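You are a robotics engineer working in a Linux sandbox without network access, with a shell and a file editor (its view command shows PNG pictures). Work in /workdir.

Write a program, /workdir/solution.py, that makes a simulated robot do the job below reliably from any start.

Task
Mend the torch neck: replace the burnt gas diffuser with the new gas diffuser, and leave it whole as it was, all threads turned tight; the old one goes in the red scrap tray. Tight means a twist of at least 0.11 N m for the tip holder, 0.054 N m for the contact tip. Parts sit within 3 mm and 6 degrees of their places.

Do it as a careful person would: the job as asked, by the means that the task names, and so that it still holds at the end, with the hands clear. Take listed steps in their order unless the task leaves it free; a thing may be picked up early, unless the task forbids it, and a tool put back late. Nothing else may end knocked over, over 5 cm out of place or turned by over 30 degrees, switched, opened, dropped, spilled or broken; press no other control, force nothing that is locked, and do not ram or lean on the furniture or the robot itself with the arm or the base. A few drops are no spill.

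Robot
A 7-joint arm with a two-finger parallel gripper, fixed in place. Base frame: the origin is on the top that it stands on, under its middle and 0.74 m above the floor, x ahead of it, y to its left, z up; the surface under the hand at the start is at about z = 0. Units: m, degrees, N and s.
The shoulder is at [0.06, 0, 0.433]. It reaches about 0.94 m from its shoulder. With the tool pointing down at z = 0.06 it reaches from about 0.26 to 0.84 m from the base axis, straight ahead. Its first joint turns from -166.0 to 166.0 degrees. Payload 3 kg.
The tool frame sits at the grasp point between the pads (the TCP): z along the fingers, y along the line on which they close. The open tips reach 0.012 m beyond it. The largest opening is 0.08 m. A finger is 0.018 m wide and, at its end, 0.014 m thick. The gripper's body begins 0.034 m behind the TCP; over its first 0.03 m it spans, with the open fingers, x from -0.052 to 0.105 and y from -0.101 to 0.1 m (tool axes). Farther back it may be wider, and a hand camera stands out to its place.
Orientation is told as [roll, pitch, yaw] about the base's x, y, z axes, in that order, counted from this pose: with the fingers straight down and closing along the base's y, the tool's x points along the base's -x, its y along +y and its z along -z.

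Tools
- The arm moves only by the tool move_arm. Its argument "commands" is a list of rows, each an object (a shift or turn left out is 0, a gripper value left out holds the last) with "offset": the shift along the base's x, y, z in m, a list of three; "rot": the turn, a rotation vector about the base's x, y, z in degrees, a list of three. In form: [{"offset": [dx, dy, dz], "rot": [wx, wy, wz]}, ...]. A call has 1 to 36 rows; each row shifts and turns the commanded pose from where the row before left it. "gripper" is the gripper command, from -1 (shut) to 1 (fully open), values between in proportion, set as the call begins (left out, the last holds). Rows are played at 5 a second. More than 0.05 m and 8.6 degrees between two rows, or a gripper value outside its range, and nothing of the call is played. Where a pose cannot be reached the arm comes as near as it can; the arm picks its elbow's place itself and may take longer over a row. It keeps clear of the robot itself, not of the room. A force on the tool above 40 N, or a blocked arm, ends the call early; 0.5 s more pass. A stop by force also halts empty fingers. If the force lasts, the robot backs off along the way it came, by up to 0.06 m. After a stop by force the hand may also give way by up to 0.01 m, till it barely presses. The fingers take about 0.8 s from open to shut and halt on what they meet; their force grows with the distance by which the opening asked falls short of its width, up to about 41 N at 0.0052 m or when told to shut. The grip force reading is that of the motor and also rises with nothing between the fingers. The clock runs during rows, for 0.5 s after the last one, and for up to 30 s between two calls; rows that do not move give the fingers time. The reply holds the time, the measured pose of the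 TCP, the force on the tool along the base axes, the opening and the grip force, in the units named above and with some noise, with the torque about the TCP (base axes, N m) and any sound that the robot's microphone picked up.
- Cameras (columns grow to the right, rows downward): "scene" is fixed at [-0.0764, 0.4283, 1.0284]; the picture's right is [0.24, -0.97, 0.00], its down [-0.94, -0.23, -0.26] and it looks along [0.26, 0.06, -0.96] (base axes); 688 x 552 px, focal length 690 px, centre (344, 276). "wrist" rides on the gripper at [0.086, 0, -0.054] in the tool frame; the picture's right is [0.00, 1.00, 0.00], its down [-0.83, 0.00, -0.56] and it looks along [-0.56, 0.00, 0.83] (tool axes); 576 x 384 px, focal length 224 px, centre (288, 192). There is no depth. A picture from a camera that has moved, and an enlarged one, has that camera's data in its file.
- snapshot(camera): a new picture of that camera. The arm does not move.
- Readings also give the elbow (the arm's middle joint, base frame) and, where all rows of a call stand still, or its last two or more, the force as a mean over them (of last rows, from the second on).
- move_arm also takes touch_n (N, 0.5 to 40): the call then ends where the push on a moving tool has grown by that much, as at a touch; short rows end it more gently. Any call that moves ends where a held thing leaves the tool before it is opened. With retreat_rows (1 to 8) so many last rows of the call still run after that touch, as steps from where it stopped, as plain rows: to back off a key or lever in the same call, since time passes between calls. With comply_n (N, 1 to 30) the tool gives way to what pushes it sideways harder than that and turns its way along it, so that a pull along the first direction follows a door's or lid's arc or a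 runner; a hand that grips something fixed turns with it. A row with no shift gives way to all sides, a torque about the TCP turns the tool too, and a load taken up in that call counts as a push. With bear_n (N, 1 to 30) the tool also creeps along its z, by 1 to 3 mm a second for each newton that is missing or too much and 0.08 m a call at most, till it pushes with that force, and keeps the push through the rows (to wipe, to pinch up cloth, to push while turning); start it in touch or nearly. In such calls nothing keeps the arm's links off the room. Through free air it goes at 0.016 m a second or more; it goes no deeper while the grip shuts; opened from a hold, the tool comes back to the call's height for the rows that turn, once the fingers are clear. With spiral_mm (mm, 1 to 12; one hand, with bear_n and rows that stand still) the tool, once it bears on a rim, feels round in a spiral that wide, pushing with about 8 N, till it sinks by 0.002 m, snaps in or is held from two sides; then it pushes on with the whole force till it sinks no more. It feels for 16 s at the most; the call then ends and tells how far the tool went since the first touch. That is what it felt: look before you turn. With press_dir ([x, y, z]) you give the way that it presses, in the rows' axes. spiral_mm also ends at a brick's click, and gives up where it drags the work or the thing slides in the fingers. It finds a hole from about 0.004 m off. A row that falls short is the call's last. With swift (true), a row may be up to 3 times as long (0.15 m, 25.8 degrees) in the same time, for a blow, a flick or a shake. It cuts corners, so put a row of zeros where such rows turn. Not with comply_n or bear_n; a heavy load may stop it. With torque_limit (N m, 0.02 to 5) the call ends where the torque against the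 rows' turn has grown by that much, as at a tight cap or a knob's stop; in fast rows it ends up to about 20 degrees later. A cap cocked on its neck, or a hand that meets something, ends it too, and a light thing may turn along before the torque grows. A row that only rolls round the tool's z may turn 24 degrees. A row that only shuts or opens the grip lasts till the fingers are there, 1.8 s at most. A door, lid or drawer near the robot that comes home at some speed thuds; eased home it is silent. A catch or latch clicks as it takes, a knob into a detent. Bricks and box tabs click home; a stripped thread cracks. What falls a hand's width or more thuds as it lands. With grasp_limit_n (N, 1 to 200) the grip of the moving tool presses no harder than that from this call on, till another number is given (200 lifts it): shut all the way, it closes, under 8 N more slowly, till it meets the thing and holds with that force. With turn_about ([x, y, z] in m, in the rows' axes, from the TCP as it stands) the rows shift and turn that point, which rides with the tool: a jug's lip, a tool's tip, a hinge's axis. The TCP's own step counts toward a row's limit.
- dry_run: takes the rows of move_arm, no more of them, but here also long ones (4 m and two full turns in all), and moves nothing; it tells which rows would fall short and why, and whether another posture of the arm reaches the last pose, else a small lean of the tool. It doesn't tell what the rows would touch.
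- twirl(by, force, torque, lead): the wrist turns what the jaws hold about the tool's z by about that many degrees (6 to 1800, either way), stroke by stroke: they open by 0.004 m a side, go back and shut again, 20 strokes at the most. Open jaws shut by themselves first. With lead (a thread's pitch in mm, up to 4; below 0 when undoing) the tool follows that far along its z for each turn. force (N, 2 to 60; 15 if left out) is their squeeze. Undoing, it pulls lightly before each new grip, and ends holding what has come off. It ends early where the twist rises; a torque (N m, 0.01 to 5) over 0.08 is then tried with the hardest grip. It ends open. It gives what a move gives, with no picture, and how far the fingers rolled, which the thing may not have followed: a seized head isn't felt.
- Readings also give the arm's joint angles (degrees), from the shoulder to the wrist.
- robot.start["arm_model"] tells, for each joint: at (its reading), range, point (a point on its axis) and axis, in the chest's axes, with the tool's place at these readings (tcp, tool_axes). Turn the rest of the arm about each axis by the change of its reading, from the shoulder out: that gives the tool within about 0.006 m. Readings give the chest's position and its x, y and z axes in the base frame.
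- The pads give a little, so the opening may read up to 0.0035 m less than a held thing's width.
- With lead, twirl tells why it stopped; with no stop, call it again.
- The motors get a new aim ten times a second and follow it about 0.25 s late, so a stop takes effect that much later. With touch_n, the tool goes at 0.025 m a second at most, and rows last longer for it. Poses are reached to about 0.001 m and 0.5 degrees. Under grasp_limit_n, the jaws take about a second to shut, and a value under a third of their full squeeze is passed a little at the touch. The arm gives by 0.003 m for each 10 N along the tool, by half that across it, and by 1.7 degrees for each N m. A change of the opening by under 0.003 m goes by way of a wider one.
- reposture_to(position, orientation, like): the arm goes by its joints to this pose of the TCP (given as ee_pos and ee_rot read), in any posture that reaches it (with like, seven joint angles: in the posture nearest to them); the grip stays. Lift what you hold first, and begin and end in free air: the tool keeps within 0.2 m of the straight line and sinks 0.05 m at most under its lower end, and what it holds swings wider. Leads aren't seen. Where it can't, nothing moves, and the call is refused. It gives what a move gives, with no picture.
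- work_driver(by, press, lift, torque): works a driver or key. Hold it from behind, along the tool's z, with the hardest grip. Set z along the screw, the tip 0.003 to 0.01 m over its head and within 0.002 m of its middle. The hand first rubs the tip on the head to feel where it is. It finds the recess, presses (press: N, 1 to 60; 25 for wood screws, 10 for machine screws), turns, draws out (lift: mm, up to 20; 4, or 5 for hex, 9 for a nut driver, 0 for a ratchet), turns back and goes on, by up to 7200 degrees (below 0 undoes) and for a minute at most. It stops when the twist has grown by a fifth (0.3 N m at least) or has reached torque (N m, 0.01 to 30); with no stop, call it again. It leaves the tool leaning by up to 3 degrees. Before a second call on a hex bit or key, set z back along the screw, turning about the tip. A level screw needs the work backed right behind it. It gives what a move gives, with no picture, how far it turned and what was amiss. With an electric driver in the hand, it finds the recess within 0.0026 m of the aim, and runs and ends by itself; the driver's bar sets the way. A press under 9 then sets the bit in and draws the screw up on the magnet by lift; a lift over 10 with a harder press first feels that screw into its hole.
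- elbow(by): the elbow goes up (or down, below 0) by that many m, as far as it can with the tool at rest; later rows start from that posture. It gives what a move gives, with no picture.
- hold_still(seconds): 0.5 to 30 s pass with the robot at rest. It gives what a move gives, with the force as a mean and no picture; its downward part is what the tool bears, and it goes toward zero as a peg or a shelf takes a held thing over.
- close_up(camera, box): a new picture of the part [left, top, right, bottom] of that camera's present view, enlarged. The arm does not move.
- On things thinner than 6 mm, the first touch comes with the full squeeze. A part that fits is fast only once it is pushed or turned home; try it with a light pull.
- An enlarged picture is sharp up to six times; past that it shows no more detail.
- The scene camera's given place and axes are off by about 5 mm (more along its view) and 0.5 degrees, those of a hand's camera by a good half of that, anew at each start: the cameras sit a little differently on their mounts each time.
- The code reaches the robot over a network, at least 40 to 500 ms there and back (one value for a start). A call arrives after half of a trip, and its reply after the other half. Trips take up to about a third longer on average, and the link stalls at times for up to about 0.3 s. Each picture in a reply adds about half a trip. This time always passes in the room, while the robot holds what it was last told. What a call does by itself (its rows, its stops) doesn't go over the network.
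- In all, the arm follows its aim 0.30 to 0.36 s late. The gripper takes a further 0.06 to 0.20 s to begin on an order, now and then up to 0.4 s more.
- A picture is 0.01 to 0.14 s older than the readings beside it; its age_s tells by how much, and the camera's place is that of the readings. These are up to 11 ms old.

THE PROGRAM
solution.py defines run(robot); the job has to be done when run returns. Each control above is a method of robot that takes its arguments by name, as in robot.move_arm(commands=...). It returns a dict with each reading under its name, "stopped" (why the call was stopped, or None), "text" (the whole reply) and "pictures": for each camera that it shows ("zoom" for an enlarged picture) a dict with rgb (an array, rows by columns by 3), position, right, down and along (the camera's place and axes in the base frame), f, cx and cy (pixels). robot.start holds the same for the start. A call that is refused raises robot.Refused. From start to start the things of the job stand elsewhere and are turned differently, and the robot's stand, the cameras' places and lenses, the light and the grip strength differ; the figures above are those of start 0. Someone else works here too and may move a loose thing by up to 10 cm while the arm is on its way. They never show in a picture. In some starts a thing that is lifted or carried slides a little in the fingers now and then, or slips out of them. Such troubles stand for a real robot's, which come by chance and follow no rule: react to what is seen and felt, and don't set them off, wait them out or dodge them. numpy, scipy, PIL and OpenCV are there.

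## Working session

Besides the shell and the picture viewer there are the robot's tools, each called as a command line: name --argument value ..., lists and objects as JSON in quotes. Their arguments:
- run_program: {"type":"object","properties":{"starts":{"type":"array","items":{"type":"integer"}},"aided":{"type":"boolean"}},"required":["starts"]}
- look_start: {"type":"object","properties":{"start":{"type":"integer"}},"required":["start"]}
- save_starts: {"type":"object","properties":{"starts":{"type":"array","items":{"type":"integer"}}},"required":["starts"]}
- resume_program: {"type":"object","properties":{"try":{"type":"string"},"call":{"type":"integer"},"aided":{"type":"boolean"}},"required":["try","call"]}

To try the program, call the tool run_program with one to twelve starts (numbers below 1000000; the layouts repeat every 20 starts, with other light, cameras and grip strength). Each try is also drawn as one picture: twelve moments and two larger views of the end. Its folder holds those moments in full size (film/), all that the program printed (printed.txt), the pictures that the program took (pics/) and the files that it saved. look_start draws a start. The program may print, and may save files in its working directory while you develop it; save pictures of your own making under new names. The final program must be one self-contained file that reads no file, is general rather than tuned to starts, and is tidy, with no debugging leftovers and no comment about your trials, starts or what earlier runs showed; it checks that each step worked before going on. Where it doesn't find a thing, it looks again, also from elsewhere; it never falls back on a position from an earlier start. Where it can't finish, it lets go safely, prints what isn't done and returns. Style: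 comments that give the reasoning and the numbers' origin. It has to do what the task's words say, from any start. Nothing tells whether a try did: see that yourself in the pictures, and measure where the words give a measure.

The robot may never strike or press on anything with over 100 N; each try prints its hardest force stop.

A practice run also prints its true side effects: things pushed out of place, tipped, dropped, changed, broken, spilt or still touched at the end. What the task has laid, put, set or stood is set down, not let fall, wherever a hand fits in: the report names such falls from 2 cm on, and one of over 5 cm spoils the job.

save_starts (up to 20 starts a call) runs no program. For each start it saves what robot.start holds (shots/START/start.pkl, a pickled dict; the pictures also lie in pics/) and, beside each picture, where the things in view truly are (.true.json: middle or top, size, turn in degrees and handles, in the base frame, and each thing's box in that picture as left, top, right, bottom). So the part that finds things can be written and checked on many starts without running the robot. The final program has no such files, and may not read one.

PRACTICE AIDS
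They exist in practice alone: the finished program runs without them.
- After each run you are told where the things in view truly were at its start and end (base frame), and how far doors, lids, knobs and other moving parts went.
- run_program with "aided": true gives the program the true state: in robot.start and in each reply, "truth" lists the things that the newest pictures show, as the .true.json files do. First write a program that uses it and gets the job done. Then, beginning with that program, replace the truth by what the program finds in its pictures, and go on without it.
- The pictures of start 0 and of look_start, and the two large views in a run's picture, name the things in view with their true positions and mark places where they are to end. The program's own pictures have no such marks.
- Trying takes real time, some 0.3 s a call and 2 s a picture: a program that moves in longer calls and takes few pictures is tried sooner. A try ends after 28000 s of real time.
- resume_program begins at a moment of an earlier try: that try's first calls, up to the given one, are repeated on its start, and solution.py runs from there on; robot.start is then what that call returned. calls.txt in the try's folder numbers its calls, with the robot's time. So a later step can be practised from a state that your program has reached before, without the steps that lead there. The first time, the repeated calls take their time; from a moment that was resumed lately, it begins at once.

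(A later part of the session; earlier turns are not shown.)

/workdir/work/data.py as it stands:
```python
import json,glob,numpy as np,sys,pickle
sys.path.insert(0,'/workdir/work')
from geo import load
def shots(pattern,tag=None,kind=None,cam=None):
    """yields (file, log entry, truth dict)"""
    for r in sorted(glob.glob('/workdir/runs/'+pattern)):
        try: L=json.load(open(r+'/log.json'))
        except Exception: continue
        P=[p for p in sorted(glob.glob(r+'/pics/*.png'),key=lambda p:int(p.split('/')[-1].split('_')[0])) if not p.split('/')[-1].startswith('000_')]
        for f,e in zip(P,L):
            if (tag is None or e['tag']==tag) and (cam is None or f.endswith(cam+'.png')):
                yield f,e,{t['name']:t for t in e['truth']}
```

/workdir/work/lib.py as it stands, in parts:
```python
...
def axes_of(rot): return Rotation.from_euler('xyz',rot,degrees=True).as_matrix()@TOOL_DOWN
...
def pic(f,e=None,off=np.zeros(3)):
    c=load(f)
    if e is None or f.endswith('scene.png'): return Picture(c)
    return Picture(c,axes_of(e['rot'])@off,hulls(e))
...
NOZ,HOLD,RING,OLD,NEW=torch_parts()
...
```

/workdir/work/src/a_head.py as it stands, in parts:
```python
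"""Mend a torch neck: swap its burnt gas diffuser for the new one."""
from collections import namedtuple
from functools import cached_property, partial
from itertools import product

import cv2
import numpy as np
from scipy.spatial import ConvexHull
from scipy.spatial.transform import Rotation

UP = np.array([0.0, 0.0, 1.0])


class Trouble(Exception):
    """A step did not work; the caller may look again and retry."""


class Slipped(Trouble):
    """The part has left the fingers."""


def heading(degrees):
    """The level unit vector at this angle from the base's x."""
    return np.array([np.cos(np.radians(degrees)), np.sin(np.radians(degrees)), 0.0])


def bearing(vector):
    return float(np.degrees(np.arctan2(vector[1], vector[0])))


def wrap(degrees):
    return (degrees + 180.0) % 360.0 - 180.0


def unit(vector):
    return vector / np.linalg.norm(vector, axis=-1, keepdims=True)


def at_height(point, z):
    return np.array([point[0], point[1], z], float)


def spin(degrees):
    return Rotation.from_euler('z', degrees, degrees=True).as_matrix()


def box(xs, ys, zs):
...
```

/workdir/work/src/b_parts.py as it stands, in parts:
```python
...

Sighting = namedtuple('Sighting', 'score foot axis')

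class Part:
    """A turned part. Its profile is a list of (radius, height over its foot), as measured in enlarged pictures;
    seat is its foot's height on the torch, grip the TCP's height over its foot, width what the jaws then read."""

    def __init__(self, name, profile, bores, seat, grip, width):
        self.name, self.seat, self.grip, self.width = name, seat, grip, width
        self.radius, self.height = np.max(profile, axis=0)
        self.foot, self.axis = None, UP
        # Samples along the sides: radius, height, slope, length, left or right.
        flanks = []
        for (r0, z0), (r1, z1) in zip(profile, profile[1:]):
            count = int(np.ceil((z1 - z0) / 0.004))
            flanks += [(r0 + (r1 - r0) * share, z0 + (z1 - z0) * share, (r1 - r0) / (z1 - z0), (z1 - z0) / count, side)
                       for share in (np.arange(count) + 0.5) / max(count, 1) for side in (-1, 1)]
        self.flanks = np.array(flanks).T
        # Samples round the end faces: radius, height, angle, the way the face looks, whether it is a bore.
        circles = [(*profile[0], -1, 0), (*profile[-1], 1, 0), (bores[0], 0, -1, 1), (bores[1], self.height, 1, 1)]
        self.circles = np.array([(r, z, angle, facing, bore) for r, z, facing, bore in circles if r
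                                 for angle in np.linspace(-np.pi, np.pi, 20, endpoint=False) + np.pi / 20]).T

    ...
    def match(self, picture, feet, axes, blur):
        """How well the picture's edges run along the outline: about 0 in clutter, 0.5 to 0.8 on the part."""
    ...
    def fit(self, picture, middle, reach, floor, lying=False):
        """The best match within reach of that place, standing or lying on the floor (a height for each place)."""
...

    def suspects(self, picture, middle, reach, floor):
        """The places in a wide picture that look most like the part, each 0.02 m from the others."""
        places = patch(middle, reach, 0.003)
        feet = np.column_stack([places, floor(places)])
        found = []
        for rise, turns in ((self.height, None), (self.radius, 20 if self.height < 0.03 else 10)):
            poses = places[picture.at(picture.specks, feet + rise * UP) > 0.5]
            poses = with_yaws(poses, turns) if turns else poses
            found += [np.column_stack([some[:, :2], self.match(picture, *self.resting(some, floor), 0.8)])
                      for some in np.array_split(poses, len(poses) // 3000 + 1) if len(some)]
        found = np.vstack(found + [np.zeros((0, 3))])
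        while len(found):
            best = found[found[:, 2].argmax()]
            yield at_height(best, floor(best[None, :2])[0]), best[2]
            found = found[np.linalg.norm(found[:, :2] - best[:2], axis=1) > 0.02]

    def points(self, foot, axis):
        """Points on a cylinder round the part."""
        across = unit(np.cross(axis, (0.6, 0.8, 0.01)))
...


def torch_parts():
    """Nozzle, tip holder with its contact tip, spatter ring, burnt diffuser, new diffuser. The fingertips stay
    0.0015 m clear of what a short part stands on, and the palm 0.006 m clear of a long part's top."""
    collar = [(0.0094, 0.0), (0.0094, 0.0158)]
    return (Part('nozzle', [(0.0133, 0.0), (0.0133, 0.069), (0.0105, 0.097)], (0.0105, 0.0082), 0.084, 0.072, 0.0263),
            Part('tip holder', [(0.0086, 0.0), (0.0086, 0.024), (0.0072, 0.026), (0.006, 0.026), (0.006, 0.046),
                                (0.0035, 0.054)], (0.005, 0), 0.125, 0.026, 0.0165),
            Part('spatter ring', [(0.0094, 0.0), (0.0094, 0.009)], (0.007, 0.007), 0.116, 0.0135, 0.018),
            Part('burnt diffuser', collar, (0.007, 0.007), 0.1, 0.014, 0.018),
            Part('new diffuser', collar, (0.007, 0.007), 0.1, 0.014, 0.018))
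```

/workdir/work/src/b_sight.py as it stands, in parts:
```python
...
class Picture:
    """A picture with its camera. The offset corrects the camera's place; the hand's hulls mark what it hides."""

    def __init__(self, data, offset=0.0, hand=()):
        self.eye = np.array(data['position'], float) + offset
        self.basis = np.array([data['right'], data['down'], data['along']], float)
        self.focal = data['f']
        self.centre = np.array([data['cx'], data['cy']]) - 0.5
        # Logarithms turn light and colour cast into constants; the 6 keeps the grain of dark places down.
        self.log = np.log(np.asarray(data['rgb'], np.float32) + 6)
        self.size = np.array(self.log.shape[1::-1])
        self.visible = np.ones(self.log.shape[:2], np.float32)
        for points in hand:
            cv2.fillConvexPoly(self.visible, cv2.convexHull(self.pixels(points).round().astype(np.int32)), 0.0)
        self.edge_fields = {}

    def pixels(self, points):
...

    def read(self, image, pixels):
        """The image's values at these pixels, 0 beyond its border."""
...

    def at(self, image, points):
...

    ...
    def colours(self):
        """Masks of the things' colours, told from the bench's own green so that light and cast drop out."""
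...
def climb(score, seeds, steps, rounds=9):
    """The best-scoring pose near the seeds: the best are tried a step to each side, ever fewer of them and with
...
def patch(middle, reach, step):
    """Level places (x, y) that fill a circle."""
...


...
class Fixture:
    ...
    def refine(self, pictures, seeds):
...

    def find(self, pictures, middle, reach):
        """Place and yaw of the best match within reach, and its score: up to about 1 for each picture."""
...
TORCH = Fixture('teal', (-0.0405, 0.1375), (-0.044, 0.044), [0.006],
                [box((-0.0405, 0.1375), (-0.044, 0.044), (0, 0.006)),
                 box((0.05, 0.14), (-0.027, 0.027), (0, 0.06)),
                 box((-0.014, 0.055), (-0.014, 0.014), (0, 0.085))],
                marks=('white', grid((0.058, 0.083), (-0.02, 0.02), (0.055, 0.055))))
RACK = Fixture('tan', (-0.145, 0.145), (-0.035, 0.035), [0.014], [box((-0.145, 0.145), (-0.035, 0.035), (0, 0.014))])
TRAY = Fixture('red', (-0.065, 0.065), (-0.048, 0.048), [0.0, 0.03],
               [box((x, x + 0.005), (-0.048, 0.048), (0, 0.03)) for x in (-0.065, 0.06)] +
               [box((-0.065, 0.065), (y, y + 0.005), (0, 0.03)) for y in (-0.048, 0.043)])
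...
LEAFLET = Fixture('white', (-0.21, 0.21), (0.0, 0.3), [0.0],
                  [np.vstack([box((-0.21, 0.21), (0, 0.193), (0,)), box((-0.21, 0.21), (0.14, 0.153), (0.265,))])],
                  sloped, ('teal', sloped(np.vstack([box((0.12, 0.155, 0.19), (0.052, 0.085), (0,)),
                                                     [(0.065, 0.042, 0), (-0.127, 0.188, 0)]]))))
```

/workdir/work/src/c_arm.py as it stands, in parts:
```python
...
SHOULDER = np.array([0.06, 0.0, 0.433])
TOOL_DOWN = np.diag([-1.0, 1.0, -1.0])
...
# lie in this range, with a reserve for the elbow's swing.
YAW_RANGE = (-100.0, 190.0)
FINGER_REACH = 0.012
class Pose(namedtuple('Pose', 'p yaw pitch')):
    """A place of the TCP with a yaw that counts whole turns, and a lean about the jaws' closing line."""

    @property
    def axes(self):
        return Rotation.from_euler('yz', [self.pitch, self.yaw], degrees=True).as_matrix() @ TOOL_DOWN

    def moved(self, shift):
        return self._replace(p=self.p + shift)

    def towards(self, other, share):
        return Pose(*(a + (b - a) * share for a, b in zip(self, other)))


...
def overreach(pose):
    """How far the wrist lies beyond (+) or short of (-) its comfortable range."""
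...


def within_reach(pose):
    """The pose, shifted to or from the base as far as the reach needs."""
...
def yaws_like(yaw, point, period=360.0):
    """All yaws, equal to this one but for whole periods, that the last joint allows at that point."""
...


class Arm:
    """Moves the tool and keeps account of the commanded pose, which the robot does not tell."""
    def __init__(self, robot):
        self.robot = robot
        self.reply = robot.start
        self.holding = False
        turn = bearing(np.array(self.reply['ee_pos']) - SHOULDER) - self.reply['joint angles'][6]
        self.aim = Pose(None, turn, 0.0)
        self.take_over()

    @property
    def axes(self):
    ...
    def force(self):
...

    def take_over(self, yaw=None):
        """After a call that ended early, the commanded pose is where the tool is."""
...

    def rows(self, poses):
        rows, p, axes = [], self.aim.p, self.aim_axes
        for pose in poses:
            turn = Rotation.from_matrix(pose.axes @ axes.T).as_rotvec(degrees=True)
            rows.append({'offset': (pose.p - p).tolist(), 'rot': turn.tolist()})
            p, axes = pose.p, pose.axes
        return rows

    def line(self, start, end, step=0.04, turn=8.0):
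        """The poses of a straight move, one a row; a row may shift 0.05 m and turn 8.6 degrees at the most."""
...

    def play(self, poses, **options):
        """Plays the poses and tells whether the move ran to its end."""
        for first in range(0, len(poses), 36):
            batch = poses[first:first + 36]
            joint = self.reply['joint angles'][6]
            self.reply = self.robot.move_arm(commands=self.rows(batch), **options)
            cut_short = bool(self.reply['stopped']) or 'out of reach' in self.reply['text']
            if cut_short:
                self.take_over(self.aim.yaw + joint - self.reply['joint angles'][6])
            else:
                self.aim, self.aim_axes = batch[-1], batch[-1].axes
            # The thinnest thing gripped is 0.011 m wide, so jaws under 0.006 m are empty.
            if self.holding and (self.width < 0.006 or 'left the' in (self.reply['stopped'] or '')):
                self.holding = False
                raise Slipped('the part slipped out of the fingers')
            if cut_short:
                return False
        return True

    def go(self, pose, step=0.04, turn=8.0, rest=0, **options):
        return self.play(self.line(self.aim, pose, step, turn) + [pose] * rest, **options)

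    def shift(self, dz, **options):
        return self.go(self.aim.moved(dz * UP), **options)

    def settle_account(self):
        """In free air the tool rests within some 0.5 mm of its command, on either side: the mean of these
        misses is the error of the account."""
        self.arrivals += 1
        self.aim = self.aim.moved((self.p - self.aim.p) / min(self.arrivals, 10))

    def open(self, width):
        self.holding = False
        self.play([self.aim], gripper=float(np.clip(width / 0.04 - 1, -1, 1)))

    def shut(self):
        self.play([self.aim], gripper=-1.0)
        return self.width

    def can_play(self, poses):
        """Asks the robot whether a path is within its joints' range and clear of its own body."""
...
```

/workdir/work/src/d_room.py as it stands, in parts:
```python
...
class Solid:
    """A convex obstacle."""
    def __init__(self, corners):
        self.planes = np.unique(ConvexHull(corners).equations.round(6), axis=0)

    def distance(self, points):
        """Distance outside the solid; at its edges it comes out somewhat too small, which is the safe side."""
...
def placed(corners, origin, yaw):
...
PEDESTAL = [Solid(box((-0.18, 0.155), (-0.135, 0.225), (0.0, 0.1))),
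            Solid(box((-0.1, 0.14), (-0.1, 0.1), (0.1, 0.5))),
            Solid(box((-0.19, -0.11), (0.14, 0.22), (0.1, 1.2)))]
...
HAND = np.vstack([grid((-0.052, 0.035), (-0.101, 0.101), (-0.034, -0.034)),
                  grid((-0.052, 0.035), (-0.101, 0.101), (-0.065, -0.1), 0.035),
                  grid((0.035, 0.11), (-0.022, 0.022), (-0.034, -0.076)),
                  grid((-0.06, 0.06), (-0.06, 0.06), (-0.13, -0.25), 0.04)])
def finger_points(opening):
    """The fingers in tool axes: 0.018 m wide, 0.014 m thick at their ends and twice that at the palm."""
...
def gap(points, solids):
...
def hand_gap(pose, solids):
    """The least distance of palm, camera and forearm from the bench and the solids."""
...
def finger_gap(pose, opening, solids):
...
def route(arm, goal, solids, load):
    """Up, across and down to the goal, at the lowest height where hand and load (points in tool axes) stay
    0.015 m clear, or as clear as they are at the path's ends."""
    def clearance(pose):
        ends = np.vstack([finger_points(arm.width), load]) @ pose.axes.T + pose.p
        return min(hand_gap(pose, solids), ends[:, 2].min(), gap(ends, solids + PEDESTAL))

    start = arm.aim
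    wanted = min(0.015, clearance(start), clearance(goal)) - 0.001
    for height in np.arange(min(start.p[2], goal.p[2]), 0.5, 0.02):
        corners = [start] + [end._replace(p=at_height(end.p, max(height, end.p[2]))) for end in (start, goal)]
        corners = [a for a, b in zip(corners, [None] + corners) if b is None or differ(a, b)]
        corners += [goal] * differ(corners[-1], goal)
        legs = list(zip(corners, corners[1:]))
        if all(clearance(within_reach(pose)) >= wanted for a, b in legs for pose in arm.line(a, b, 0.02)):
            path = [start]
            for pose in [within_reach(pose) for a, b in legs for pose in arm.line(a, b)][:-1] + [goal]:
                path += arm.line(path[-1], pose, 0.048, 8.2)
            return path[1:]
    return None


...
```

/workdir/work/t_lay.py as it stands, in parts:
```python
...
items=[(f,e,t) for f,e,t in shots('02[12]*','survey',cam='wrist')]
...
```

```bash
cd /workdir/work && python - <<'E'
s=open('src/b_parts.py').read()
s=s.replace('''    def suspects(self''','''    def fit_freely(self, picture, foot, axis=UP):
        """The best match near a fair guess, with the distance from the camera free too: the size tells it."""
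        ray = unit(foot + self.height * axis - picture.eye)
        across = unit(np.cross(ray, picture.basis[1]))
        ways = np.array([across, np.cross(ray, across), ray])
        sharp = picture.focal / np.linalg.norm(foot - picture.eye)
        shift, score = climb(lambda shifts, share: self.match(picture, foot + shifts @ ways, axis,
                                                              sharp * max(0.0008 * share, 0.00025)),
                             np.zeros((1, 3)), [0.001, 0.001, 0.005])
        return Sighting(score, foot + shift @ ways, axis)

    def suspects(self''')
open('src/b_parts.py','w').write(s)
E
cat > t_cal.py <<'E'
from lib import *
import collections
R=collections.defaultdict(list); ims=[]
for f,e,t in shots('02[12]*','nozzle',cam='zoom'):
    p=pic(f,e); T=at_height(t['gas nozzle']['centre'],.084)
    s=NOZ.fit(p,T,.015,lambda q:0*q[:,0]+.084); s=NOZ.fit_freely(p,s.foot); R[f.split('/')[3]].append((axes_of(e['rot']),s.foot,s.score,T))
OFF={}
for k,v in R.items():
    A=np.vstack([np.hstack([np.eye(3)[:,:2],-a]) for a,q,s,T in v]); b=np.concatenate([q-UP*.084 for a,q,s,T in v])
    x=np.linalg.lstsq(A,b,rcond=None)[0]; OFF[k]=x[2:]
    print(k,'axis err',((x[:2]-v[0][3][:2])*1000).round(2),'off',(x[2:]*1000).round(2),'res',(abs(A@x-b).max()*1000).round(2),[round(s,2) for a,q,s,T in v],[round((q[2]-.084)*1000,1).item() for a,q,s,T in v])
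pickle.dump(OFF,open('off.pkl','wb'))
E
python t_cal.py; sed -i 's/^for f,e,t in shots(.02\[12\]\*.,.survey.,cam=.wrist.):/for f,e,t in []:/' t_new.py; python t_new.py | awk 'NR%2'
```

```text
021_start0 axis err [0.98 0.13] off [ 1.15 -1.44  2.34] res 1.04 [0.76, 0.76, 0.71] [1.6, 3.4, 2.0]
021_start1 axis err [-0.38 -0.59] off [1.11 1.84 1.89] res 0.2 [0.76, 0.78, 0.69] [1.8, 2.0, 1.9]
021_start2 axis err [-0.6  -0.95] off [-0.02 -0.05 -1.91] res 0.64 [0.66, 0.69, 0.69] [-2.2, -1.3, -2.3]
022_start10 axis err [0.1  1.25] off [-4.28 -2.82  1.52] res 1.08 [0.66, 0.73, 0.68] [0.4, 2.1, 2.1]
022_start11 axis err [-0.63 -0.05] off [ 3.17  3.06 -6.42] res 0.4 [0.69, 0.79, 0.67] [-6.8, -6.4, -6.0]
022_start12 axis err [-0.17  1.08] off [-3.62  1.   -0.54] res 0.68 [0.76, 0.74, 0.63] [-1.2, -0.1, -0.4]
022_start13 axis err [-0.3  -0.58] off [-3.56 -1.69  1.39] res 0.61 [0.77, 0.65, 0.68] [1.2, 1.0, 2.0]
022_start14 axis err [0.38 0.11] off [ 0.03  1.09 -0.75] res 0.28 [0.69, 0.77, 0.66] [-0.5, -1.0, -0.7]
022_start15 axis err [-0.26 -0.47] off [-2.34 -3.1   1.37] res 0.33 [0.77, 0.77, 0.67] [1.0, 1.5, 1.6]
022_start3 axis err [-0.82 -0.22] off [-1.13 -1.24  0.95] res 0.09 [0.74, 0.77, 0.65] [0.9, 1.0, 0.9]
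022_start4 axis err [ 0.52 -0.33] off [ 0.83  0.97 -3.53] res 0.72 [0.73, 0.76, 0.72] [-3.5, -2.8, -4.2]
022_start5 axis err [-0.39 -0.12] off [-1.3   2.3   4.21] res 1.02 [0.68, 0.76, 0.68] [4.7, 4.7, 3.2]
022_start6 axis err [-0.46  0.79] off [-2.62 -1.1   1.46] res 1.17 [0.7, 0.75, 0.7] [0.3, 1.9, 2.2]
022_start9 axis err [-0.46 -0.29] off [-0.88  0.09  1.02] res 0.31 [0.66, 0.77, 0.7] [0.7, 1.3, 1.1]
021_start0 [ 1.1 -0.2  0. ] 0.73 as ring 0.53 lying 0.47 0.5s
021_start0 [0.4 0.1 0. ] 0.72 as ring 0.53 lying 0.46 0.5s
021_start1 [-0.9 -1.1  0. ] 0.76 as ring 0.54 lying 0.48 0.5s
021_start2 [-0.7 -0.8  0. ] 0.74 as ring 0.6 lying 0.41 0.5s
021_start2 [-0.7 -0.5  0. ] 0.74 as ring 0.55 lying 0.47 0.4s
022_start10 [-0.6  0.7  0. ] 0.71 as ring 0.59 lying 0.41 0.4s
022_start10 [-0.1  0.3  0. ] 0.77 as ring 0.62 lying 0.46 0.4s
022_start11 [-0.5 -0.5  0. ] 0.74 as ring 0.52 lying 0.48 0.4s
022_start12 [-0.1  1.2  0. ] 0.71 as ring 0.6 lying 0.44 0.3s
022_start12 [-0.5  1.   0. ] 0.66 as ring 0.57 lying 0.47 0.3s
022_start13 [-0.6 -0.7  0. ] 0.77 as ring 0.51 lying 0.47 0.4s
022_start14 [0.4 0.4 0. ] 0.74 as ring 0.49 lying 0.47 0.4s
022_start14 [0.7 0.2 0. ] 0.73 as ring 0.49 lying 0.47 0.3s
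022_start15 [ 0.1 -0.3  0. ] 0.79 as ring 0.55 lying 0.46 0.3s
022_start3 [-0.9  0.1  0. ] 0.77 as ring 0.54 lying 0.49 0.3s
022_start5 [-0.6 -0.   0. ] 0.77 as ring 0.53 lying 0.46 0.3s
022_start5 [-0.   0.6  0. ] 0.36 as ring 0.37 lying 0.24 0.3s
022_start6 [ -5.7 -25.3   0. ] 0.02 as ring 0.02 lying 0.02 0.4s
022_start6 [-0.2  0.4  0. ] 0.79 as ring 0.67 lying 0.51 0.4s
```

```bash
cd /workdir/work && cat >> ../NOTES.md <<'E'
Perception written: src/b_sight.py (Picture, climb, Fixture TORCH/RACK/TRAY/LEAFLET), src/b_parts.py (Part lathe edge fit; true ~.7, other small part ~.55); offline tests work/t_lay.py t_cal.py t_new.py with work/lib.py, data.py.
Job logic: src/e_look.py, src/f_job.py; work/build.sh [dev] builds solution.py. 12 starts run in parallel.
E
python - <<'E'
s=open('src/c_arm.py').read()
s=s.replace("YAW_RANGE = (-100.0, 190.0)","YAW_RANGE = (-105.0, 195.0)")
a=s.index("        turn = bearing(np.array(self.reply['ee_pos'])"); b=s.index("    @property\n    def axes(self):\n        return Rotation.from_euler('xyz'")
s=s[:a]+"        self.take_over()\n\n"+s[b:]
a=s.index("    @property\n    def force(self):"); b=s.index("    def rows(self, poses):")
s=s[:a]+'''    def take_over(self):
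        """After a call that ended early, the commanded pose is where the tool is. The last joint tells which
        whole turn the yaw is in."""
        _, pitch, yaw = self.reply['ee_rot']
        about = bearing(self.p - SHOULDER) - self.reply['joint angles'][6]
        self.aim, self.aim_axes = Pose(self.p, about + wrap(yaw - about), pitch), self.axes
        self.arrivals = 1

'''+s[b:]
a=s.index("    def play(self, poses, **options):"); 
s=s[:a]+'''    def play(self, poses, **options):
        """Plays the poses; tells whether a touch or a twist ended them early."""
        for first in range(0, len(poses), 36):
            batch = poses[first:first + 36]
            self.reply = self.robot.move_arm(commands=self.rows(batch), **options)
            stop, fell_short = self.reply['stopped'] or '', 'out of reach' in self.reply['text']
            self.aim, self.aim_axes = batch[-1], batch[-1].axes
            if stop or fell_short:
                self.take_over()
            # The thinnest thing gripped is 0.011 m wide, so jaws under 0.006 m are empty.
            if self.holding and (self.width < 0.006 or 'left the tool' in stop):
                self.holding = False
                raise Slipped('it slipped out of the fingers')
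            if stop and ('touch_n' in options or 'torque_limit' in options or 'bear_n' in options):
                return True
            if stop or fell_short:
                raise Trouble(stop or 'the arm fell short')
        return False

    def go(self, pose, step=0.04, turn=8.0, rest=0, **options):
        return self.play(self.line(self.aim, pose, step, turn) + [pose] * rest, **options)

    def shift(self, dz, **options):
        return self.go(self.aim.moved(dz * UP), **options)

    def arrive(self, path):
        """Plays a path through free air. The tool then rests within some 0.5 mm of its command, on either side:
        the mean of these misses is the error of the account."""
        self.play(path + path[-1:])
        self.arrivals += 1
        self.aim = self.aim.moved((self.p - self.aim.p) / min(self.arrivals, 10))

    def open(self, width):
        self.holding = False
        self.play([self.aim], gripper=float(np.clip(width / 0.04 - 1, -1, 1)))

    def shut(self):
        self.play([self.aim], gripper=-1.0)

    def can_play(self, poses):
        """Asks the robot whether a path is within its joints' range and clear of its own body."""
        picked = [poses[i] for i in np.unique(np.linspace(0, len(poses) - 1, 30).round().astype(int))]
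        try:
            return 'fall short' not in self.robot.dry_run(commands=self.rows(picked))['text']
        except self.robot.Refused:
            return False

    def reposture(self, pose):
        """Goes by the joints to a pose high over the bench, with the elbow upright; tells whether it could."""
        turn = bearing(pose.p - SHOULDER)
        try:
            self.reply = self.robot.reposture_to(position=pose.p.tolist(), orientation=[0, pose.pitch, wrap(pose.yaw)],
                                                 like=[turn, 0, 0, 110, 0, 70, turn - pose.yaw])
        except self.robot.Refused:
            return False
        self.take_over()
        return True


'''
open('src/c_arm.py','w').write(s)
s=open('src/d_room.py').read()
s=s.replace("            return path[1:]\n","            return path[1:]\n")
s=s.replace('''        if all(clearance(within_reach(pose))''','''        if all(clearance(within_reach(pose))''')
open('src/d_room.py','w').write(s)
s=open('src/b_sight.py').read()
s=s.replace("def __init__(self, data, offset=0.0, hand=()):","def __init__(self, data, offset=0.0, hand=()):")
open('src/b_sight.py','w').write(s)
s=open('src/b_parts.py').read()
s=s.replace('''seat is its foot's height on the torch, grip the TCP's height over its foot, width what the jaws then read."""

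    def __init__(self, name, profile, bores, seat, grip, width):
        self.name, self.seat, self.grip, self.width = name, seat, grip, width
''','''seat is its foot's height on the torch, grip the TCP's height over its foot, width what the jaws then read.
    Lying, it is gripped lying_grip from its foot; set down with up to steady degrees of tilt, it rights itself."""

    def __init__(self, name, profile, bores, seat, grip, width, lying_grip, steady):
        self.name, self.seat, self.grip, self.width = name, seat, grip, width
        self.lying_grip, self.steady = lying_grip, steady
''')
s=s.replace("self.foot, self.axis = None, UP\n","self.foot, self.axis = None, UP\n")
a=s.index("def torch_parts():")
s=s[:a]+'''def torch_parts():
    """Nozzle, tip holder with its contact tip, spatter ring, burnt diffuser, new diffuser. The fingertips stay
    0.0015 m clear of what a short part stands on, and the palm 0.006 m clear of a long part's top. The steady tilt
    is about half of that at which the part would topple."""
    nozzle = [(0.0133, 0.0), (0.0133, 0.069), (0.0105, 0.097)]
    holder = [(0.0086, 0.0), (0.0086, 0.024), (0.0072, 0.026), (0.006, 0.026), (0.006, 0.046), (0.0035, 0.054)]
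    ring = [(0.0094, 0.0), (0.0094, 0.009)]
    diffuser = [(0.0094, 0.0), (0.0094, 0.0158)]
    return (Part('nozzle', nozzle, (0.0105, 0.0082), 0.084, 0.070, 0.0263, 0.068, 5),
            Part('tip holder', holder, (0.005, 0), 0.125, 0.026, 0.0168, 0.043, 10),
            Part('spatter ring', ring, (0.007, 0.007), 0.116, 0.0135, 0.018, 0.0045, 30),
            Part('burnt diffuser', diffuser, (0.007, 0.007), 0.1, 0.014, 0.018, 0.008, 25),
            Part('new diffuser', diffuser, (0.007, 0.007), 0.1, 0.014, 0.018, 0.008, 25))


'''
open('src/b_parts.py','w').write(s)
E
cat > src/e_look.py <<'E'
# ---------------------------------------------------------------- knowing what is where

STEM_TOP = 0.136
# The hand's camera looks 34 degrees off the fingers: with that lean it looks straight down.
CAMERA_LEAN = 34.0
# From 0.44 m it takes in 1.1 by 0.7 m of bench, and the fingers pass 0.12 m over the leaflet.
OVERVIEW_HEIGHT = 0.44
# With a part's top this far beyond the TCP, all of it shows above the fingers.
VIEW_GAP = 0.045
# Parts score 0.65 to 0.8 close up and clutter under 0.45.
GOOD_MATCH = 0.5


class Workplace:
    """The robot's knowledge of the bench, and its ways of looking and of getting about."""

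    def __init__(self, robot):
        self.robot, self.arm = robot, Arm(robot)
        self.parts = self.nozzle, self.holder, self.ring, self.burnt, self.new = torch_parts()
        self.places = {}
        self.overviews = []
        self.load = np.zeros((1, 3))
        self.camera = (np.array(robot.start['pictures']['wrist']['position']) - self.arm.p) @ self.arm.axes
        self.camera_error = np.zeros(3)

    @property
    def torch(self):
        return at_height(self.places[TORCH], 0.0)

    def covers(self, fixture, places, half_sizes):
        if fixture not in self.places:
            return np.zeros(len(places), bool)
        pose = self.places[fixture]
        local = (places[:, :2] - pose[:2]) @ spin(pose[2])[:2, :2] - fixture.middle[:2]
        return (abs(local) < half_sizes).all(axis=1)

    def floor(self, places):
        """The height on which a part at these places rests: bench, rack, torch plate or the tray's floor."""
        return np.max([height * self.covers(fixture, places, half_sizes) for fixture, half_sizes, height in
                       ((RACK, (0.145, 0.035), 0.014), (TORCH, (0.089, 0.044), 0.006), (TRAY, (0.06, 0.043), 0.004))],
                      axis=0)

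    def on_torch(self, part):
        return part.foot is not None and part.foot[2] > 0.07

    def solids(self, without=None):
        solids = [solid for fixture, pose in self.places.items() for solid in fixture.solids(pose)]
        return solids + [Solid(part.points(part.foot, part.axis)) for part in self.parts
                         if part.foot is not None and part is not without]

    # ---- getting about

    def approach(self, options, lead_in=lambda pose: pose):
        """Of the options (cost, pose), takes the cheapest that the arm can get to, and goes as far as its lead-in.
        If the joints allow none from here, the arm first straightens its posture, high over the bench."""
        arm, solids = self.arm, self.solids()
        poses = [pose for _, pose in sorted(options, key=lambda option: option[0])][:30]
        for fresh_posture in (False, True) if poses else ():
            if fresh_posture:
                arm.go(within_reach(arm.aim._replace(p=at_height(arm.aim.p, max(arm.aim.p[2], OVERVIEW_HEIGHT)))))
                any(arm.reposture(within_reach(Pose(at_height(pose.p, OVERVIEW_HEIGHT), pose.yaw, 0.0)))
                    for pose in poses[::6])
            for pose in poses:
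                path = route(arm, lead_in(pose), solids, self.load)
                if path and arm.can_play(path + arm.line(path[-1], pose)):
                    arm.arrive(path)
                    return pose
        raise Trouble('the hand cannot get there')

    def turning_cost(self, yaw):
        return abs(yaw - self.arm.aim.yaw) / 50

    # ---- looking

    def hand_picture(self, data):
        arm = self.arm
        fingers = finger_points(arm.width)
        hand = [fingers[fingers[:, 1] > 0], fingers[fingers[:, 1] < 0], box((-0.05, 0.02), (-0.1, 0.1), (-0.04,))]
        return Picture(data, arm.axes @ self.camera_error, [points @ arm.axes.T + arm.p for points in hand])

    def snap(self):
        return self.hand_picture(self.robot.snapshot(camera='wrist')['pictures']['wrist'])

    def enlarge(self, wide, point, reach):
        """The surroundings of a point in the present view, enlarged; past six times there is no more detail."""
        half = min(max(reach * wide.focal / np.linalg.norm(point - wide.eye), wide.size[1] / 12), wide.size[1] / 2 - 1)
        middle = np.clip(wide.pixels(point), half, wide.size - half)
        corners = [int(value) for value in (*(middle - half), *(middle + half))]
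        return self.hand_picture(self.robot.close_up(camera='wrist', box=corners)['pictures']['zoom'])

    def overview(self, point, turn=0.0):
        """A picture straight down on that point, with the hand turned by about so much from its present yaw."""
        options = []
        for yaw in yaws_like(0, point, 15):
            pose = Pose(at_height(point, OVERVIEW_HEIGHT), yaw, CAMERA_LEAN)
            pose = pose.moved(-pose.axes @ self.camera)
            reached = within_reach(pose)
            miss = abs(abs(wrap(yaw - self.arm.aim.yaw)) - turn) / 50 + 20 * np.linalg.norm(reached.p - pose.p)
            if hand_gap(reached, self.solids()) > 0.03:
                options.append((miss + self.turning_cost(yaw) / 10, reached))
        self.approach(options)
        return self.snap()

    def viewpoints(self, middle):
        """Places and turns of the hand for overviews: over that point both ways round, as the fingers hide a
        part of each picture, and then to its four sides."""
        sides = [(middle + 0.2 * heading(bearing(middle) + angle), 0) for angle in (180, 0, 90, 270)]
        return [(middle, 0), (middle, 150)] + sides

    def find_torch(self):
        """The scene camera gives a first guess unless the arm is in its way; the hand's camera has to confirm it."""
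        ahead = bearing(self.arm.p)
        scene = self.robot.start['pictures']['scene']
        for turn in (0, 0, -45, 45, -90, 90):
            guess, score = TORCH.find([Picture(scene)], np.zeros(3), 0.9)
            point = at_height(guess, 0) if score > 0.3 and turn == 0 else 0.35 * heading(ahead + turn)
            self.arm.reposture(within_reach(Pose(at_height(unit(point) * 0.4, OVERVIEW_HEIGHT), bearing(point), 0.0)))
            pose, score = TORCH.find([self.overview(point)], point, 0.6)
            if score > 0.4:
                self.places[TORCH] = pose
                return
            scene = self.robot.snapshot(camera='scene')['pictures']['scene']
        raise Trouble('the torch is not to be seen')

    def survey(self):
        """Finds torch, tray, rack and leaflet. Seen whole, each scores 0.4 to 0.7 a picture; look-alikes under 0.15."""
        self.find_torch()
        for number, (point, turn) in enumerate(self.viewpoints(self.torch)):
            self.overviews.append((self.overview(point, turn), self.arm.axes))
            if number > 0:
                for fixture in (TORCH, TRAY, RACK, LEAFLET):
                    pose, score = fixture.find([picture for picture, _ in self.overviews], self.torch, 0.6)
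                    if score > 0.3:
                        self.places[fixture] = pose
                if len(self.places) == 4:
                    break
        if TRAY not in self.places:
            raise Trouble('the scrap tray is not to be seen')
        self.nozzle.foot = at_height(self.torch, self.nozzle.seat)
        self.calibrate()

    def calibrate(self):
        """Looks at the nozzle from three sides. The camera's error turns with the hand and the torch does not,
        which tells both; the nozzle's size in the pictures tells the error in height."""
        nozzle, looks = self.nozzle, []
        for turn in (-45, 45, 135, 0, 90, 180):
            self.approach([(0, Pose(at_height(self.torch, nozzle.seat + nozzle.height + VIEW_GAP),
                                    bearing(self.torch) + turn, 0.0))])
            picture = self.enlarge(self.snap(), nozzle.foot + 0.065 * UP, 0.05)
            seen = nozzle.fit_freely(picture, nozzle.fit(picture, nozzle.foot, 0.02, level(nozzle.seat)).foot)
            if seen.score > GOOD_MATCH:
                looks.append((picture, self.arm.axes, seen.foot))
            if len(looks) == 3:
                break
        else:
            raise Trouble('the nozzle is not to be seen on the torch')
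        height = np.mean([foot[2] for _, _, foot in looks])
        feet = [nozzle.fit(picture, foot, 0.003, level(height)).foot for picture, _, foot in looks]
        system = np.vstack([np.hstack([np.eye(3)[:, :2], -axes]) for _, axes, _ in looks])
        answer = np.linalg.lstsq(system, np.concatenate(feet - nozzle.seat * UP), rcond=None)[0]
        self.camera_error = answer[2:]
        for picture, axes in self.overviews:
            picture.eye += axes @ self.camera_error
        for fixture in self.places:
            self.places[fixture] = fixture.refine([picture for picture, _ in self.overviews], [self.places[fixture]])[0]
        self.places[TORCH][:2] = answer[:2]
        for part in self.parts[:4]:
            part.foot = at_height(self.torch, part.seat)

    def look_at_torch(self, part):
        """Sees whether that part is on the torch, and how high; a second look is from another side."""
        top = max(STEM_TOP, part.seat + part.height)
        feet = self.torch + np.arange(part.seat - 0.02, top, 0.0002)[:, None] * UP
        for turn in (0, 90):
            self.approach([(abs(abs(yaw - self.arm.aim.yaw) - turn), Pose(at_height(self.torch, top + VIEW_GAP), yaw, 0.0))
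                           for yaw in yaws_like(self.arm.aim.yaw, self.torch, 30)])
            picture = self.enlarge(self.snap(), at_height(self.torch, part.seat + part.height * 0.65), 0.03 + part.height / 4)
            scores = part.match(picture, feet, UP, 2.0)
            foot = feet[scores.argmax()]
            # Lower than its seat, the outline has only found the part beneath.
            if scores.max() > 0.4 and foot[2] > part.seat - 0.003:
                part.foot, part.axis = foot, UP
                return True
        part.foot = None
        return False

    def recognise(self, part, wide, place, reach):
        """Enlarges a place on the bench and takes the part's pose from it, if it is there."""
        size = part.height / 2
        picture = self.enlarge(wide, place + size * UP, 0.015 + reach + size)

        def best(kind):
            return max((kind.fit(picture, place, reach, self.floor, lying) for lying in (False, True)),
                       key=lambda sighting: sighting.score)

        seen = best(part)
        if seen.score < GOOD_MATCH:
            return False
        part.foot, part.axis = seen.foot, seen.axis
        return True

    def spot(self, part, wide, middle, reach):
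        """Tries the six likeliest places of a wide picture, leaving out those that other things hide."""
        solids = self.solids(part) + PEDESTAL
        ground = sum(wide.near(colour, 12) for colour in ('bench', 'teal', 'red'))

        def in_the_open(place):
            ray = (wide.eye - place) / (wide.eye - place)[2]
            return wide.at(ground, place[None])[0] and gap(place + np.arange(0.004, 0.27, 0.004)[:, None] * ray, solids) > 0

        places = (place for place, score in part.suspects(wide, middle, reach, self.floor) if score > 0.3 and in_the_open(place))
        return any(self.recognise(part, wide, place, 0.012) for place in islice(places, 6))

    def search(self, part, near):
        """Looks for a part that is not where it was: on the torch, if it was lost there, and then from above."""
        if part.foot is None and np.linalg.norm((near - self.torch)[:2]) < 0.02 and near[2] > 0.05:
            if self.look_at_torch(part):
                return
        part.foot = None
        for point, turn in self.viewpoints(at_height(near, 0.0)):
            wide = self.overview(point, turn)
            if self.spot(part, wide, point, 0.2) or self.spot(part, wide, point, 0.5):
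                return
        raise Lost(f'the {part.name} is not to be seen')


def level(height):
    return lambda places: np.full(len(places), height)


E
cat > src/f_job.py <<'E'
# ---------------------------------------------------------------- the job

# The holder's thread: 1.25 mm a turn, four turns deep. A stroke is whole sixths of a turn, to meet the flats again.
PITCH, THREAD_DEPTH, STROKE = 0.00125, 0.005, 240.0
# Room between jaw and part when open.
JAW_PLAY = 0.006

Hold = namedtuple('Hold', 'foot axis')


def upright_lean(hold):
    """The tool's lean at which the held part is upright."""
    return float(np.degrees(np.arctan2(hold.axis[0], -hold.axis[2])))


class Mender(Workplace):
    """Handles the parts. While one is in the hand, hold tells its foot and axis in tool axes."""

    hold = None

    # ---- gripping and letting go

    def grip(self, part, widths=None):
        arm = self.arm
        arm.shut()
        low, high = widths or (part.width - 0.0025, part.width + 0.0025)
        if not low < arm.width < high:
            raise Trouble(f'the jaws did not get the {part.name}')
        # The jaws centre the part between them; along them it stays where it was seen.
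        keep = np.array([1, 0, 1])
        self.hold = Hold((part.foot - arm.p) @ arm.axes * keep, unit(part.axis @ arm.axes * keep))
        self.load = part.points(*self.hold)
        part.foot, arm.holding = None, True

    def release(self, part):
        arm = self.arm
        part.foot, part.axis = arm.p + arm.axes @ self.hold.foot, arm.axes @ self.hold.axis
        self.hold, self.load = None, np.zeros((1, 3))
        arm.open(part.width + 2 * JAW_PLAY)

    def holding_pose(self, foot, yaw, pitch=0.0):
        """The pose that puts the held part's foot there."""
        pose = Pose(foot, yaw, pitch)
        return pose.moved(-pose.axes @ self.hold.foot)

    def crowding(self, part, pose, solids):
        """A cost for what hand and open fingers lack of a comfortable clearance; None if they would touch."""
        if overreach(pose) or overreach(pose.moved(0.05 * UP)):
            return None
        hand = hand_gap(pose, solids)
        fingers = min(finger_gap(pose, part.width + play, solids) for play in (0, 2 * JAW_PLAY))
        if hand < 0.003 or fingers < 0.0005:
            return None
        return 3000 * (max(0.012 - hand, 0) + 2 * max(0.005 - fingers, 0))

    # ---- taking parts from the bench

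    def grasp(self, part, yaw, pitch, aside=0.0):
        """The pose that grips the part, with the fingertips 0.0015 m over its floor at the least."""
        pose = Pose(part.foot + (part.grip if part.axis[2] > 0.5 else part.lying_grip) * part.axis, yaw, pitch)
        tips = finger_points(0.0) @ pose.axes[2] + pose.p[2]
        floor = self.floor((part.foot + part.axis * part.height / 2)[None])[0]
        return pose.moved(max(floor + 0.0015 - tips.min(), 0) * UP + aside * heading(yaw))

    def standing_lean(self, part, hold):
        """The lean nearest to upright at which hand and camera clear the bench, if the part then stays up."""
        for tilt in range(0, part.steady + 1, 5):
            pitch = upright_lean(hold) - tilt * np.sign(upright_lean(hold))
            heights = Pose(None, 0.0, pitch).axes[2]
            if (HAND @ heights).min() - (part.points(*hold) @ heights).min() > 0.005 and abs(pitch) < 80:
                return pitch
        return None

    def grasps(self, part):
        """Options for gripping: upright if possible. A lying part is gripped with a lean towards its top end, so
        that the opposite lean stands it up; failing that it is gripped anyhow, to be laid down in the open."""
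        solids, options = self.solids(part), []
        standing = part.axis[2] > 0.5
        yaws = yaws_like(self.arm.aim.yaw, part.foot, 10) if standing else yaws_like(bearing(part.axis), part.foot, 180)
        pitches = (0, 10, -10, 20, -20, 30, 40) if standing else range(-20, 46, 5)
        for yaw, pitch, aside in product(yaws, pitches, (0, -0.003, 0.003) if standing else (0,)):
            pose = self.grasp(part, yaw, pitch, aside)
            cost = self.crowding(part, pose, solids)
            if cost is not None:
                cost += self.turning_cost(yaw) + 1000 * abs(aside)
                if standing:
                    cost += 10 * (pitch != 0) + abs(pitch) / 2
                else:
                    lean = self.standing_lean(part, Hold((part.foot - pose.p) @ pose.axes, part.axis @ pose.axes))
                    cost += 100 + abs(pitch) if lean is None else abs(lean) / 2
                options.append((cost, pose))
        return options

    def take_from_bench(self, part):
        """Looks at the part from just above, since it may have been moved meanwhile, and grips it if it is there."""
        arm = self.arm
        back = VIEW_GAP + max(part.height - part.grip, 0) * part.axis[2]
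        arm.open(part.width + 2 * JAW_PLAY)
        pose = self.approach(self.grasps(part), lambda pose: pose.moved(-back * pose.axes[:, 2]))
        foot, axis, wide = part.foot, part.axis, self.snap()
        if not self.recognise(part, wide, foot + axis * [1, 1, 0] * part.height / 2, 0.012):
            if not self.spot(part, wide, foot, 0.15):
                part.foot = None
            raise Trouble(f'the {part.name} is not where it was')
        if part.height < 0.02 and part.axis @ axis < 0:
            part.foot, part.axis = part.foot + part.height * part.axis, -part.axis
        if part.axis @ axis < 0.9 or np.linalg.norm(part.foot - foot) > 0.015:
            raise Trouble(f'the {part.name} is not where it was')
        turn = 0.0 if axis[2] > 0.5 else wrap(bearing(part.axis) - bearing(axis))
        options = [(self.crowding(part, near, self.solids(part)), near) for near in
                   (self.grasp(part, pose.yaw + turn, pose.pitch, aside) for aside in (0, -0.003, 0.003))]
        options = [(cost + 3 * (number > 0), near) for number, (cost, near) in enumerate(options) if cost is not None]
        if not options:
            raise Trouble(f'the {part.name} needs another grip')
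        pose = min(options, key=lambda option: option[0])[1]
        arm.go(pose.moved(-(back - 0.01) * pose.axes[:, 2]))
        if arm.go(pose, step=0.004, rest=1, touch_n=5) and np.linalg.norm(arm.p - pose.p) > 0.003:
            raise Trouble(f'the fingers met something beside the {part.name}')
        self.grip(part, None if axis[2] > 0.5 else (0.007, part.width + 0.003))
        arm.shift(0.04, step=0.02)

    # ---- setting parts down

    def settings(self, part, place, pitches, cost=0.0):
        """Options for setting the held part down with its middle over that place."""
        solids, options = self.solids(), []
        middle = self.hold.foot + self.hold.axis * part.height / 2
        lowest = np.vstack([self.load, finger_points(part.width)])
        for yaw, pitch in product(yaws_like(self.arm.aim.yaw, place, 20), pitches):
            pose = Pose(at_height(place, self.floor(place[None])[0]), yaw, pitch)
            pose = pose.moved(-pose.axes @ middle * [1, 1, 0] - (lowest @ pose.axes[2]).min() * UP)
            crowding = self.crowding(part, pose.moved(0.001 * UP), solids)
            if crowding is not None:
                options.append((cost + crowding + self.turning_cost(yaw) + abs(pitch - pitches[0]) / 2, pose))
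        return options

    def lower(self, part, pose):
        """Feels down at 0.01 m/s, which overshoots a touch by about 10 N, lets go, and looks at the part."""
        arm = self.arm
        if not arm.go(pose.moved(-0.012 * UP), step=0.002, touch_n=3):
            raise Trouble(f'nothing was felt under the {part.name}')
        self.release(part)
        place = part.foot + part.axis * part.height / 2
        top = part.points(part.foot, part.axis)[:, 2].max()
        arm.go(arm.aim._replace(p=at_height(arm.aim.p, top + VIEW_GAP)), step=0.02, rest=1)
        part.foot = None
        self.recognise(part, self.snap(), at_height(place, self.floor(place[None])[0]), 0.012)

    def parking_places(self):
        """Bare bench near the torch, best first: 0.05 m from everything for the fingers, 0.12 m from anything tall
        for the palm, and 0.15 m from wherever the palm has to come down later."""
        places = patch(self.torch, 0.4, 0.02)
        places = np.column_stack([places, np.zeros(len(places))])
        around = places[:, None] + np.array([0.05 * heading(angle) for angle in range(0, 360, 45)])
        bare = np.max([picture.at(picture.colours['bench'], around) for picture, _ in self.overviews], axis=0).min(axis=1)
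        span = np.linalg.norm((places - SHOULDER)[:, :2], axis=1)
        places = places[(bare > 0.5) & (span > 0.36) & (span < 0.66)]
        solids = self.solids() + PEDESTAL
        room = [solid.distance(places + height * UP) - need for solid in solids for height, need in ((0.003, 0.05), (0.05, 0.12))
                if height < 0.01 or solid.top > 0.04]
        room += [np.linalg.norm(places[:, :2] - other[:2], axis=1) - 0.15
                 for other in [self.places[TRAY]] + [part.foot for part in self.parts if part.foot is not None]]
        cost = np.linalg.norm(places - self.torch, axis=1) - 5 * np.minimum(np.min(room, axis=0), 0)
        return places[np.argsort(cost)]

    def park(self, part):
        """Stands the held part on the bench; if the grip does not allow that, lays it down, top end to the robot."""
        pitch = self.standing_lean(part, self.hold)
        options = []
        for rank, place in enumerate(self.parking_places()[:60:12]):
            if pitch is not None:
                options += self.settings(part, place, [pitch], 3 * rank)
            else:
                lying = upright_lean(self.hold) - 90 * np.sign(upright_lean(self.hold))
                options += [(cost + 30 * (pose.axes @ self.hold.axis) @ unit(place), pose)
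                            for cost, pose in self.settings(part, place, [lying], 3 * rank)]
        self.lower(part, self.approach(options, lambda pose: pose.moved(0.025 * UP)))

    def scrap(self, part):
        """Sets the held part down in the tray, after a look at whether the tray is still where it was."""
        for _ in range(3):
            tray = self.places[TRAY]
            lean = upright_lean(self.hold) if abs(upright_lean(self.hold)) < 45 else self.arm.aim.pitch
            options = [option for offset in box((0, -0.03, 0.03), (0, -0.015, 0.015), (0,)) for option in
                       self.settings(part, placed(offset, tray, tray[2]), [lean + tilt for tilt in (0, 12, -12, 24)],
                                     200 * np.linalg.norm(offset))]
            pose = self.approach(options, lambda pose: pose.moved(0.11 * UP))
            seen, score = TRAY.find([self.snap()], tray, 0.15)
            for point, turn in self.viewpoints(at_height(tray, 0)):
                if score < 0.2:
                    seen, score = TRAY.find([self.overview(point, turn)], tray, 0.3)
            if score < 0.2:
                break
            self.places[TRAY] = seen
            if np.linalg.norm(self.arm.p - pose.p) < 0.12 and np.linalg.norm((seen - tray)[:2]) < 0.006:
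                self.arm.shift(-0.085, step=0.02, touch_n=10)
                return self.lower(part, pose)
        raise Trouble('the scrap tray is not where it was')

    def in_tray(self, part):
        return self.covers(TRAY, (part.foot + part.axis * part.height / 2)[None], (0.06, 0.043))[0]

    # ---- work on the torch

    def stroke_yaws(self, yaw):
        """The first and last yaw of a stroke, whole sixths of a turn from this one."""
        first = yaws_like(yaw, self.torch, 60)[0]
        return first, first + STROKE

    def regrip(self, part, yaw):
        """Opens, rolls to that yaw and grips the part again where it is now."""
        self.release(part)
        part.foot, part.axis = at_height(self.torch, part.foot[2]), UP
        level_pose = Pose(part.foot + part.grip * UP, self.arm.aim.yaw, 0.0)
        self.arm.play([level_pose] + self.arm.line(level_pose, level_pose._replace(yaw=yaw), turn=24))
        self.grip(part)

    def screw(self, degrees, pace, press=0.0, **options):
        """Turns the held holder about the torch's axis, following its thread; tells whether a twist stopped it."""
        arm = self.arm
        foot = at_height(self.torch, (arm.p + arm.axes @ self.hold.foot)[2] - press)
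        turns = np.linspace(0, degrees, int(np.ceil(abs(degrees) / pace)) + 1)
        return arm.play([self.holding_pose(foot + turn / 360 * PITCH * UP, arm.aim.yaw + turn) for turn in turns], **options)

    def unscrew(self, part):
        """Undoes stroke by stroke, until the holder follows a lift of 0.003 m (about 10 N while it is still fast)."""
        arm = self.arm
        first, _ = self.stroke_yaws(arm.aim.yaw)
        for _ in range(10):
            self.screw(first + STROKE - arm.aim.yaw, 24)
            height = arm.p[2]
            if height + (arm.axes @ self.hold.foot)[2] > part.seat + THREAD_DEPTH - 0.001:
                arm.shift(0.003, rest=1)
                if arm.p[2] - height > 0.0018:
                    return
                arm.shift(-0.003)
            self.regrip(part, first)
        raise Trouble('the tip holder does not come off')

    def clear_height(self, part):
        """The height of what is on the torch under that part."""
        return max([STEM_TOP] + [other.foot[2] + other.height for other in self.parts
                                 if other is not part and self.on_torch(other)])

    def take_from_torch(self, part):
        arm = self.arm
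        yaws = yaws_like(arm.aim.yaw, self.torch, 30)
        if part is self.holder:
            # As it comes, the holder has two flats square to the torch's plate at a yaw of 30 degrees from it.
            yaws = self.stroke_yaws(self.places[TORCH][2] + 30)[:1]
        arm.open(part.width + 2 * JAW_PLAY)
        back = self.clear_height(None) + 0.03 - part.foot[2] - part.grip
        pose = self.approach([(self.turning_cost(yaw), Pose(part.foot + part.grip * UP, yaw, 0.0)) for yaw in yaws],
                             lambda pose: pose.moved(back * UP))
        if arm.go(pose, step=0.005, rest=1, touch_n=8):
            raise Trouble(f'the fingers met something over the {part.name}')
        self.grip(part)
        if part is self.holder:
            self.unscrew(part)
        # Slowly at first: the nozzle's push fit lets go at about 10 N.
        arm.shift(0.012, step=0.002)
        arm.go(self.holding_pose(at_height(self.torch, self.clear_height(part) + 0.025), arm.aim.yaw), step=0.01)

    def thread_on(self, part, depth, force, yaws):
        """Lowers the held part over the stem until its foot is at that height and it is pushed with that force.
        Where it meets a rim on the way, it feels round for the opening."""
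        arm = self.arm
        rise = self.clear_height(part) + 0.025 - depth
        pose = self.approach([(self.turning_cost(yaw), self.holding_pose(at_height(self.torch, depth), yaw)) for yaw in yaws],
                             lambda pose: pose.moved(rise * UP))
        for _ in range(4):
            goal = arm.aim._replace(p=at_height(arm.aim.p, pose.p[2] - 0.01))
            touched = arm.go(goal, step=0.002, touch_n=6)
            if touched and arm.p[2] - pose.p[2] < 0.012 and force > 6:
                arm.go(goal, step=0.001, touch_n=force)
            if arm.p[2] - pose.p[2] < 0.0025 or 'snap' in arm.reply['text']:
                return
            height = arm.p[2]
            arm.play([arm.aim] * 5, bear_n=8, spiral_mm=4)
            arm.take_over()
            if arm.p[2] > height - 0.001:
                break
        if arm.p[2] - pose.p[2] > 0.012 or part is self.holder:
            arm.go(pose.moved(rise * UP), step=0.004)
            raise Trouble(f'the {part.name} does not go on')

    def fit(self, part):
        self.thread_on(part, part.seat, 16 if part is self.nozzle else 6, yaws_like(self.arm.aim.yaw, self.torch, 30))
        self.leave_on_torch(part)

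    def leave_on_torch(self, part):
        self.release(part)
        self.arm.go(self.arm.aim._replace(p=at_height(self.arm.aim.p, self.clear_height(None) + 0.03)), step=0.01)
        self.look_at_torch(part)

    def screw_on(self, part):
        """Runs the holder in until it seats, and tightens it and then its tip."""
        arm = self.arm
        last = bearing(self.torch - SHOULDER) + YAW_RANGE[1] - 10
        self.thread_on(part, part.seat + THREAD_DEPTH, 6, [last, last - 25, last - 50])
        last = arm.aim.yaw
        for stroke in range(10):
            # A stop comes 0.3 s late, so the strokes slow down for the last turn.
            if self.screw(-STROKE, 24 if stroke < 5 else 8, 0.0015 * (stroke == 0), torque_limit=0.06):
                break
            self.regrip(part, last)
        else:
            raise Trouble('the tip holder does not seat')
        for limit in (0.13, 0.18):
            self.regrip(part, self.stroke_yaws(arm.aim.yaw)[0] + 120)
            self.holder_tight |= self.screw(-50, 2, torque_limit=limit)
        self.leave_on_torch(part)

    def tighten_tip(self):
        arm, holder = self.arm, self.holder
        arm.open(0.012 + 2 * JAW_PLAY)
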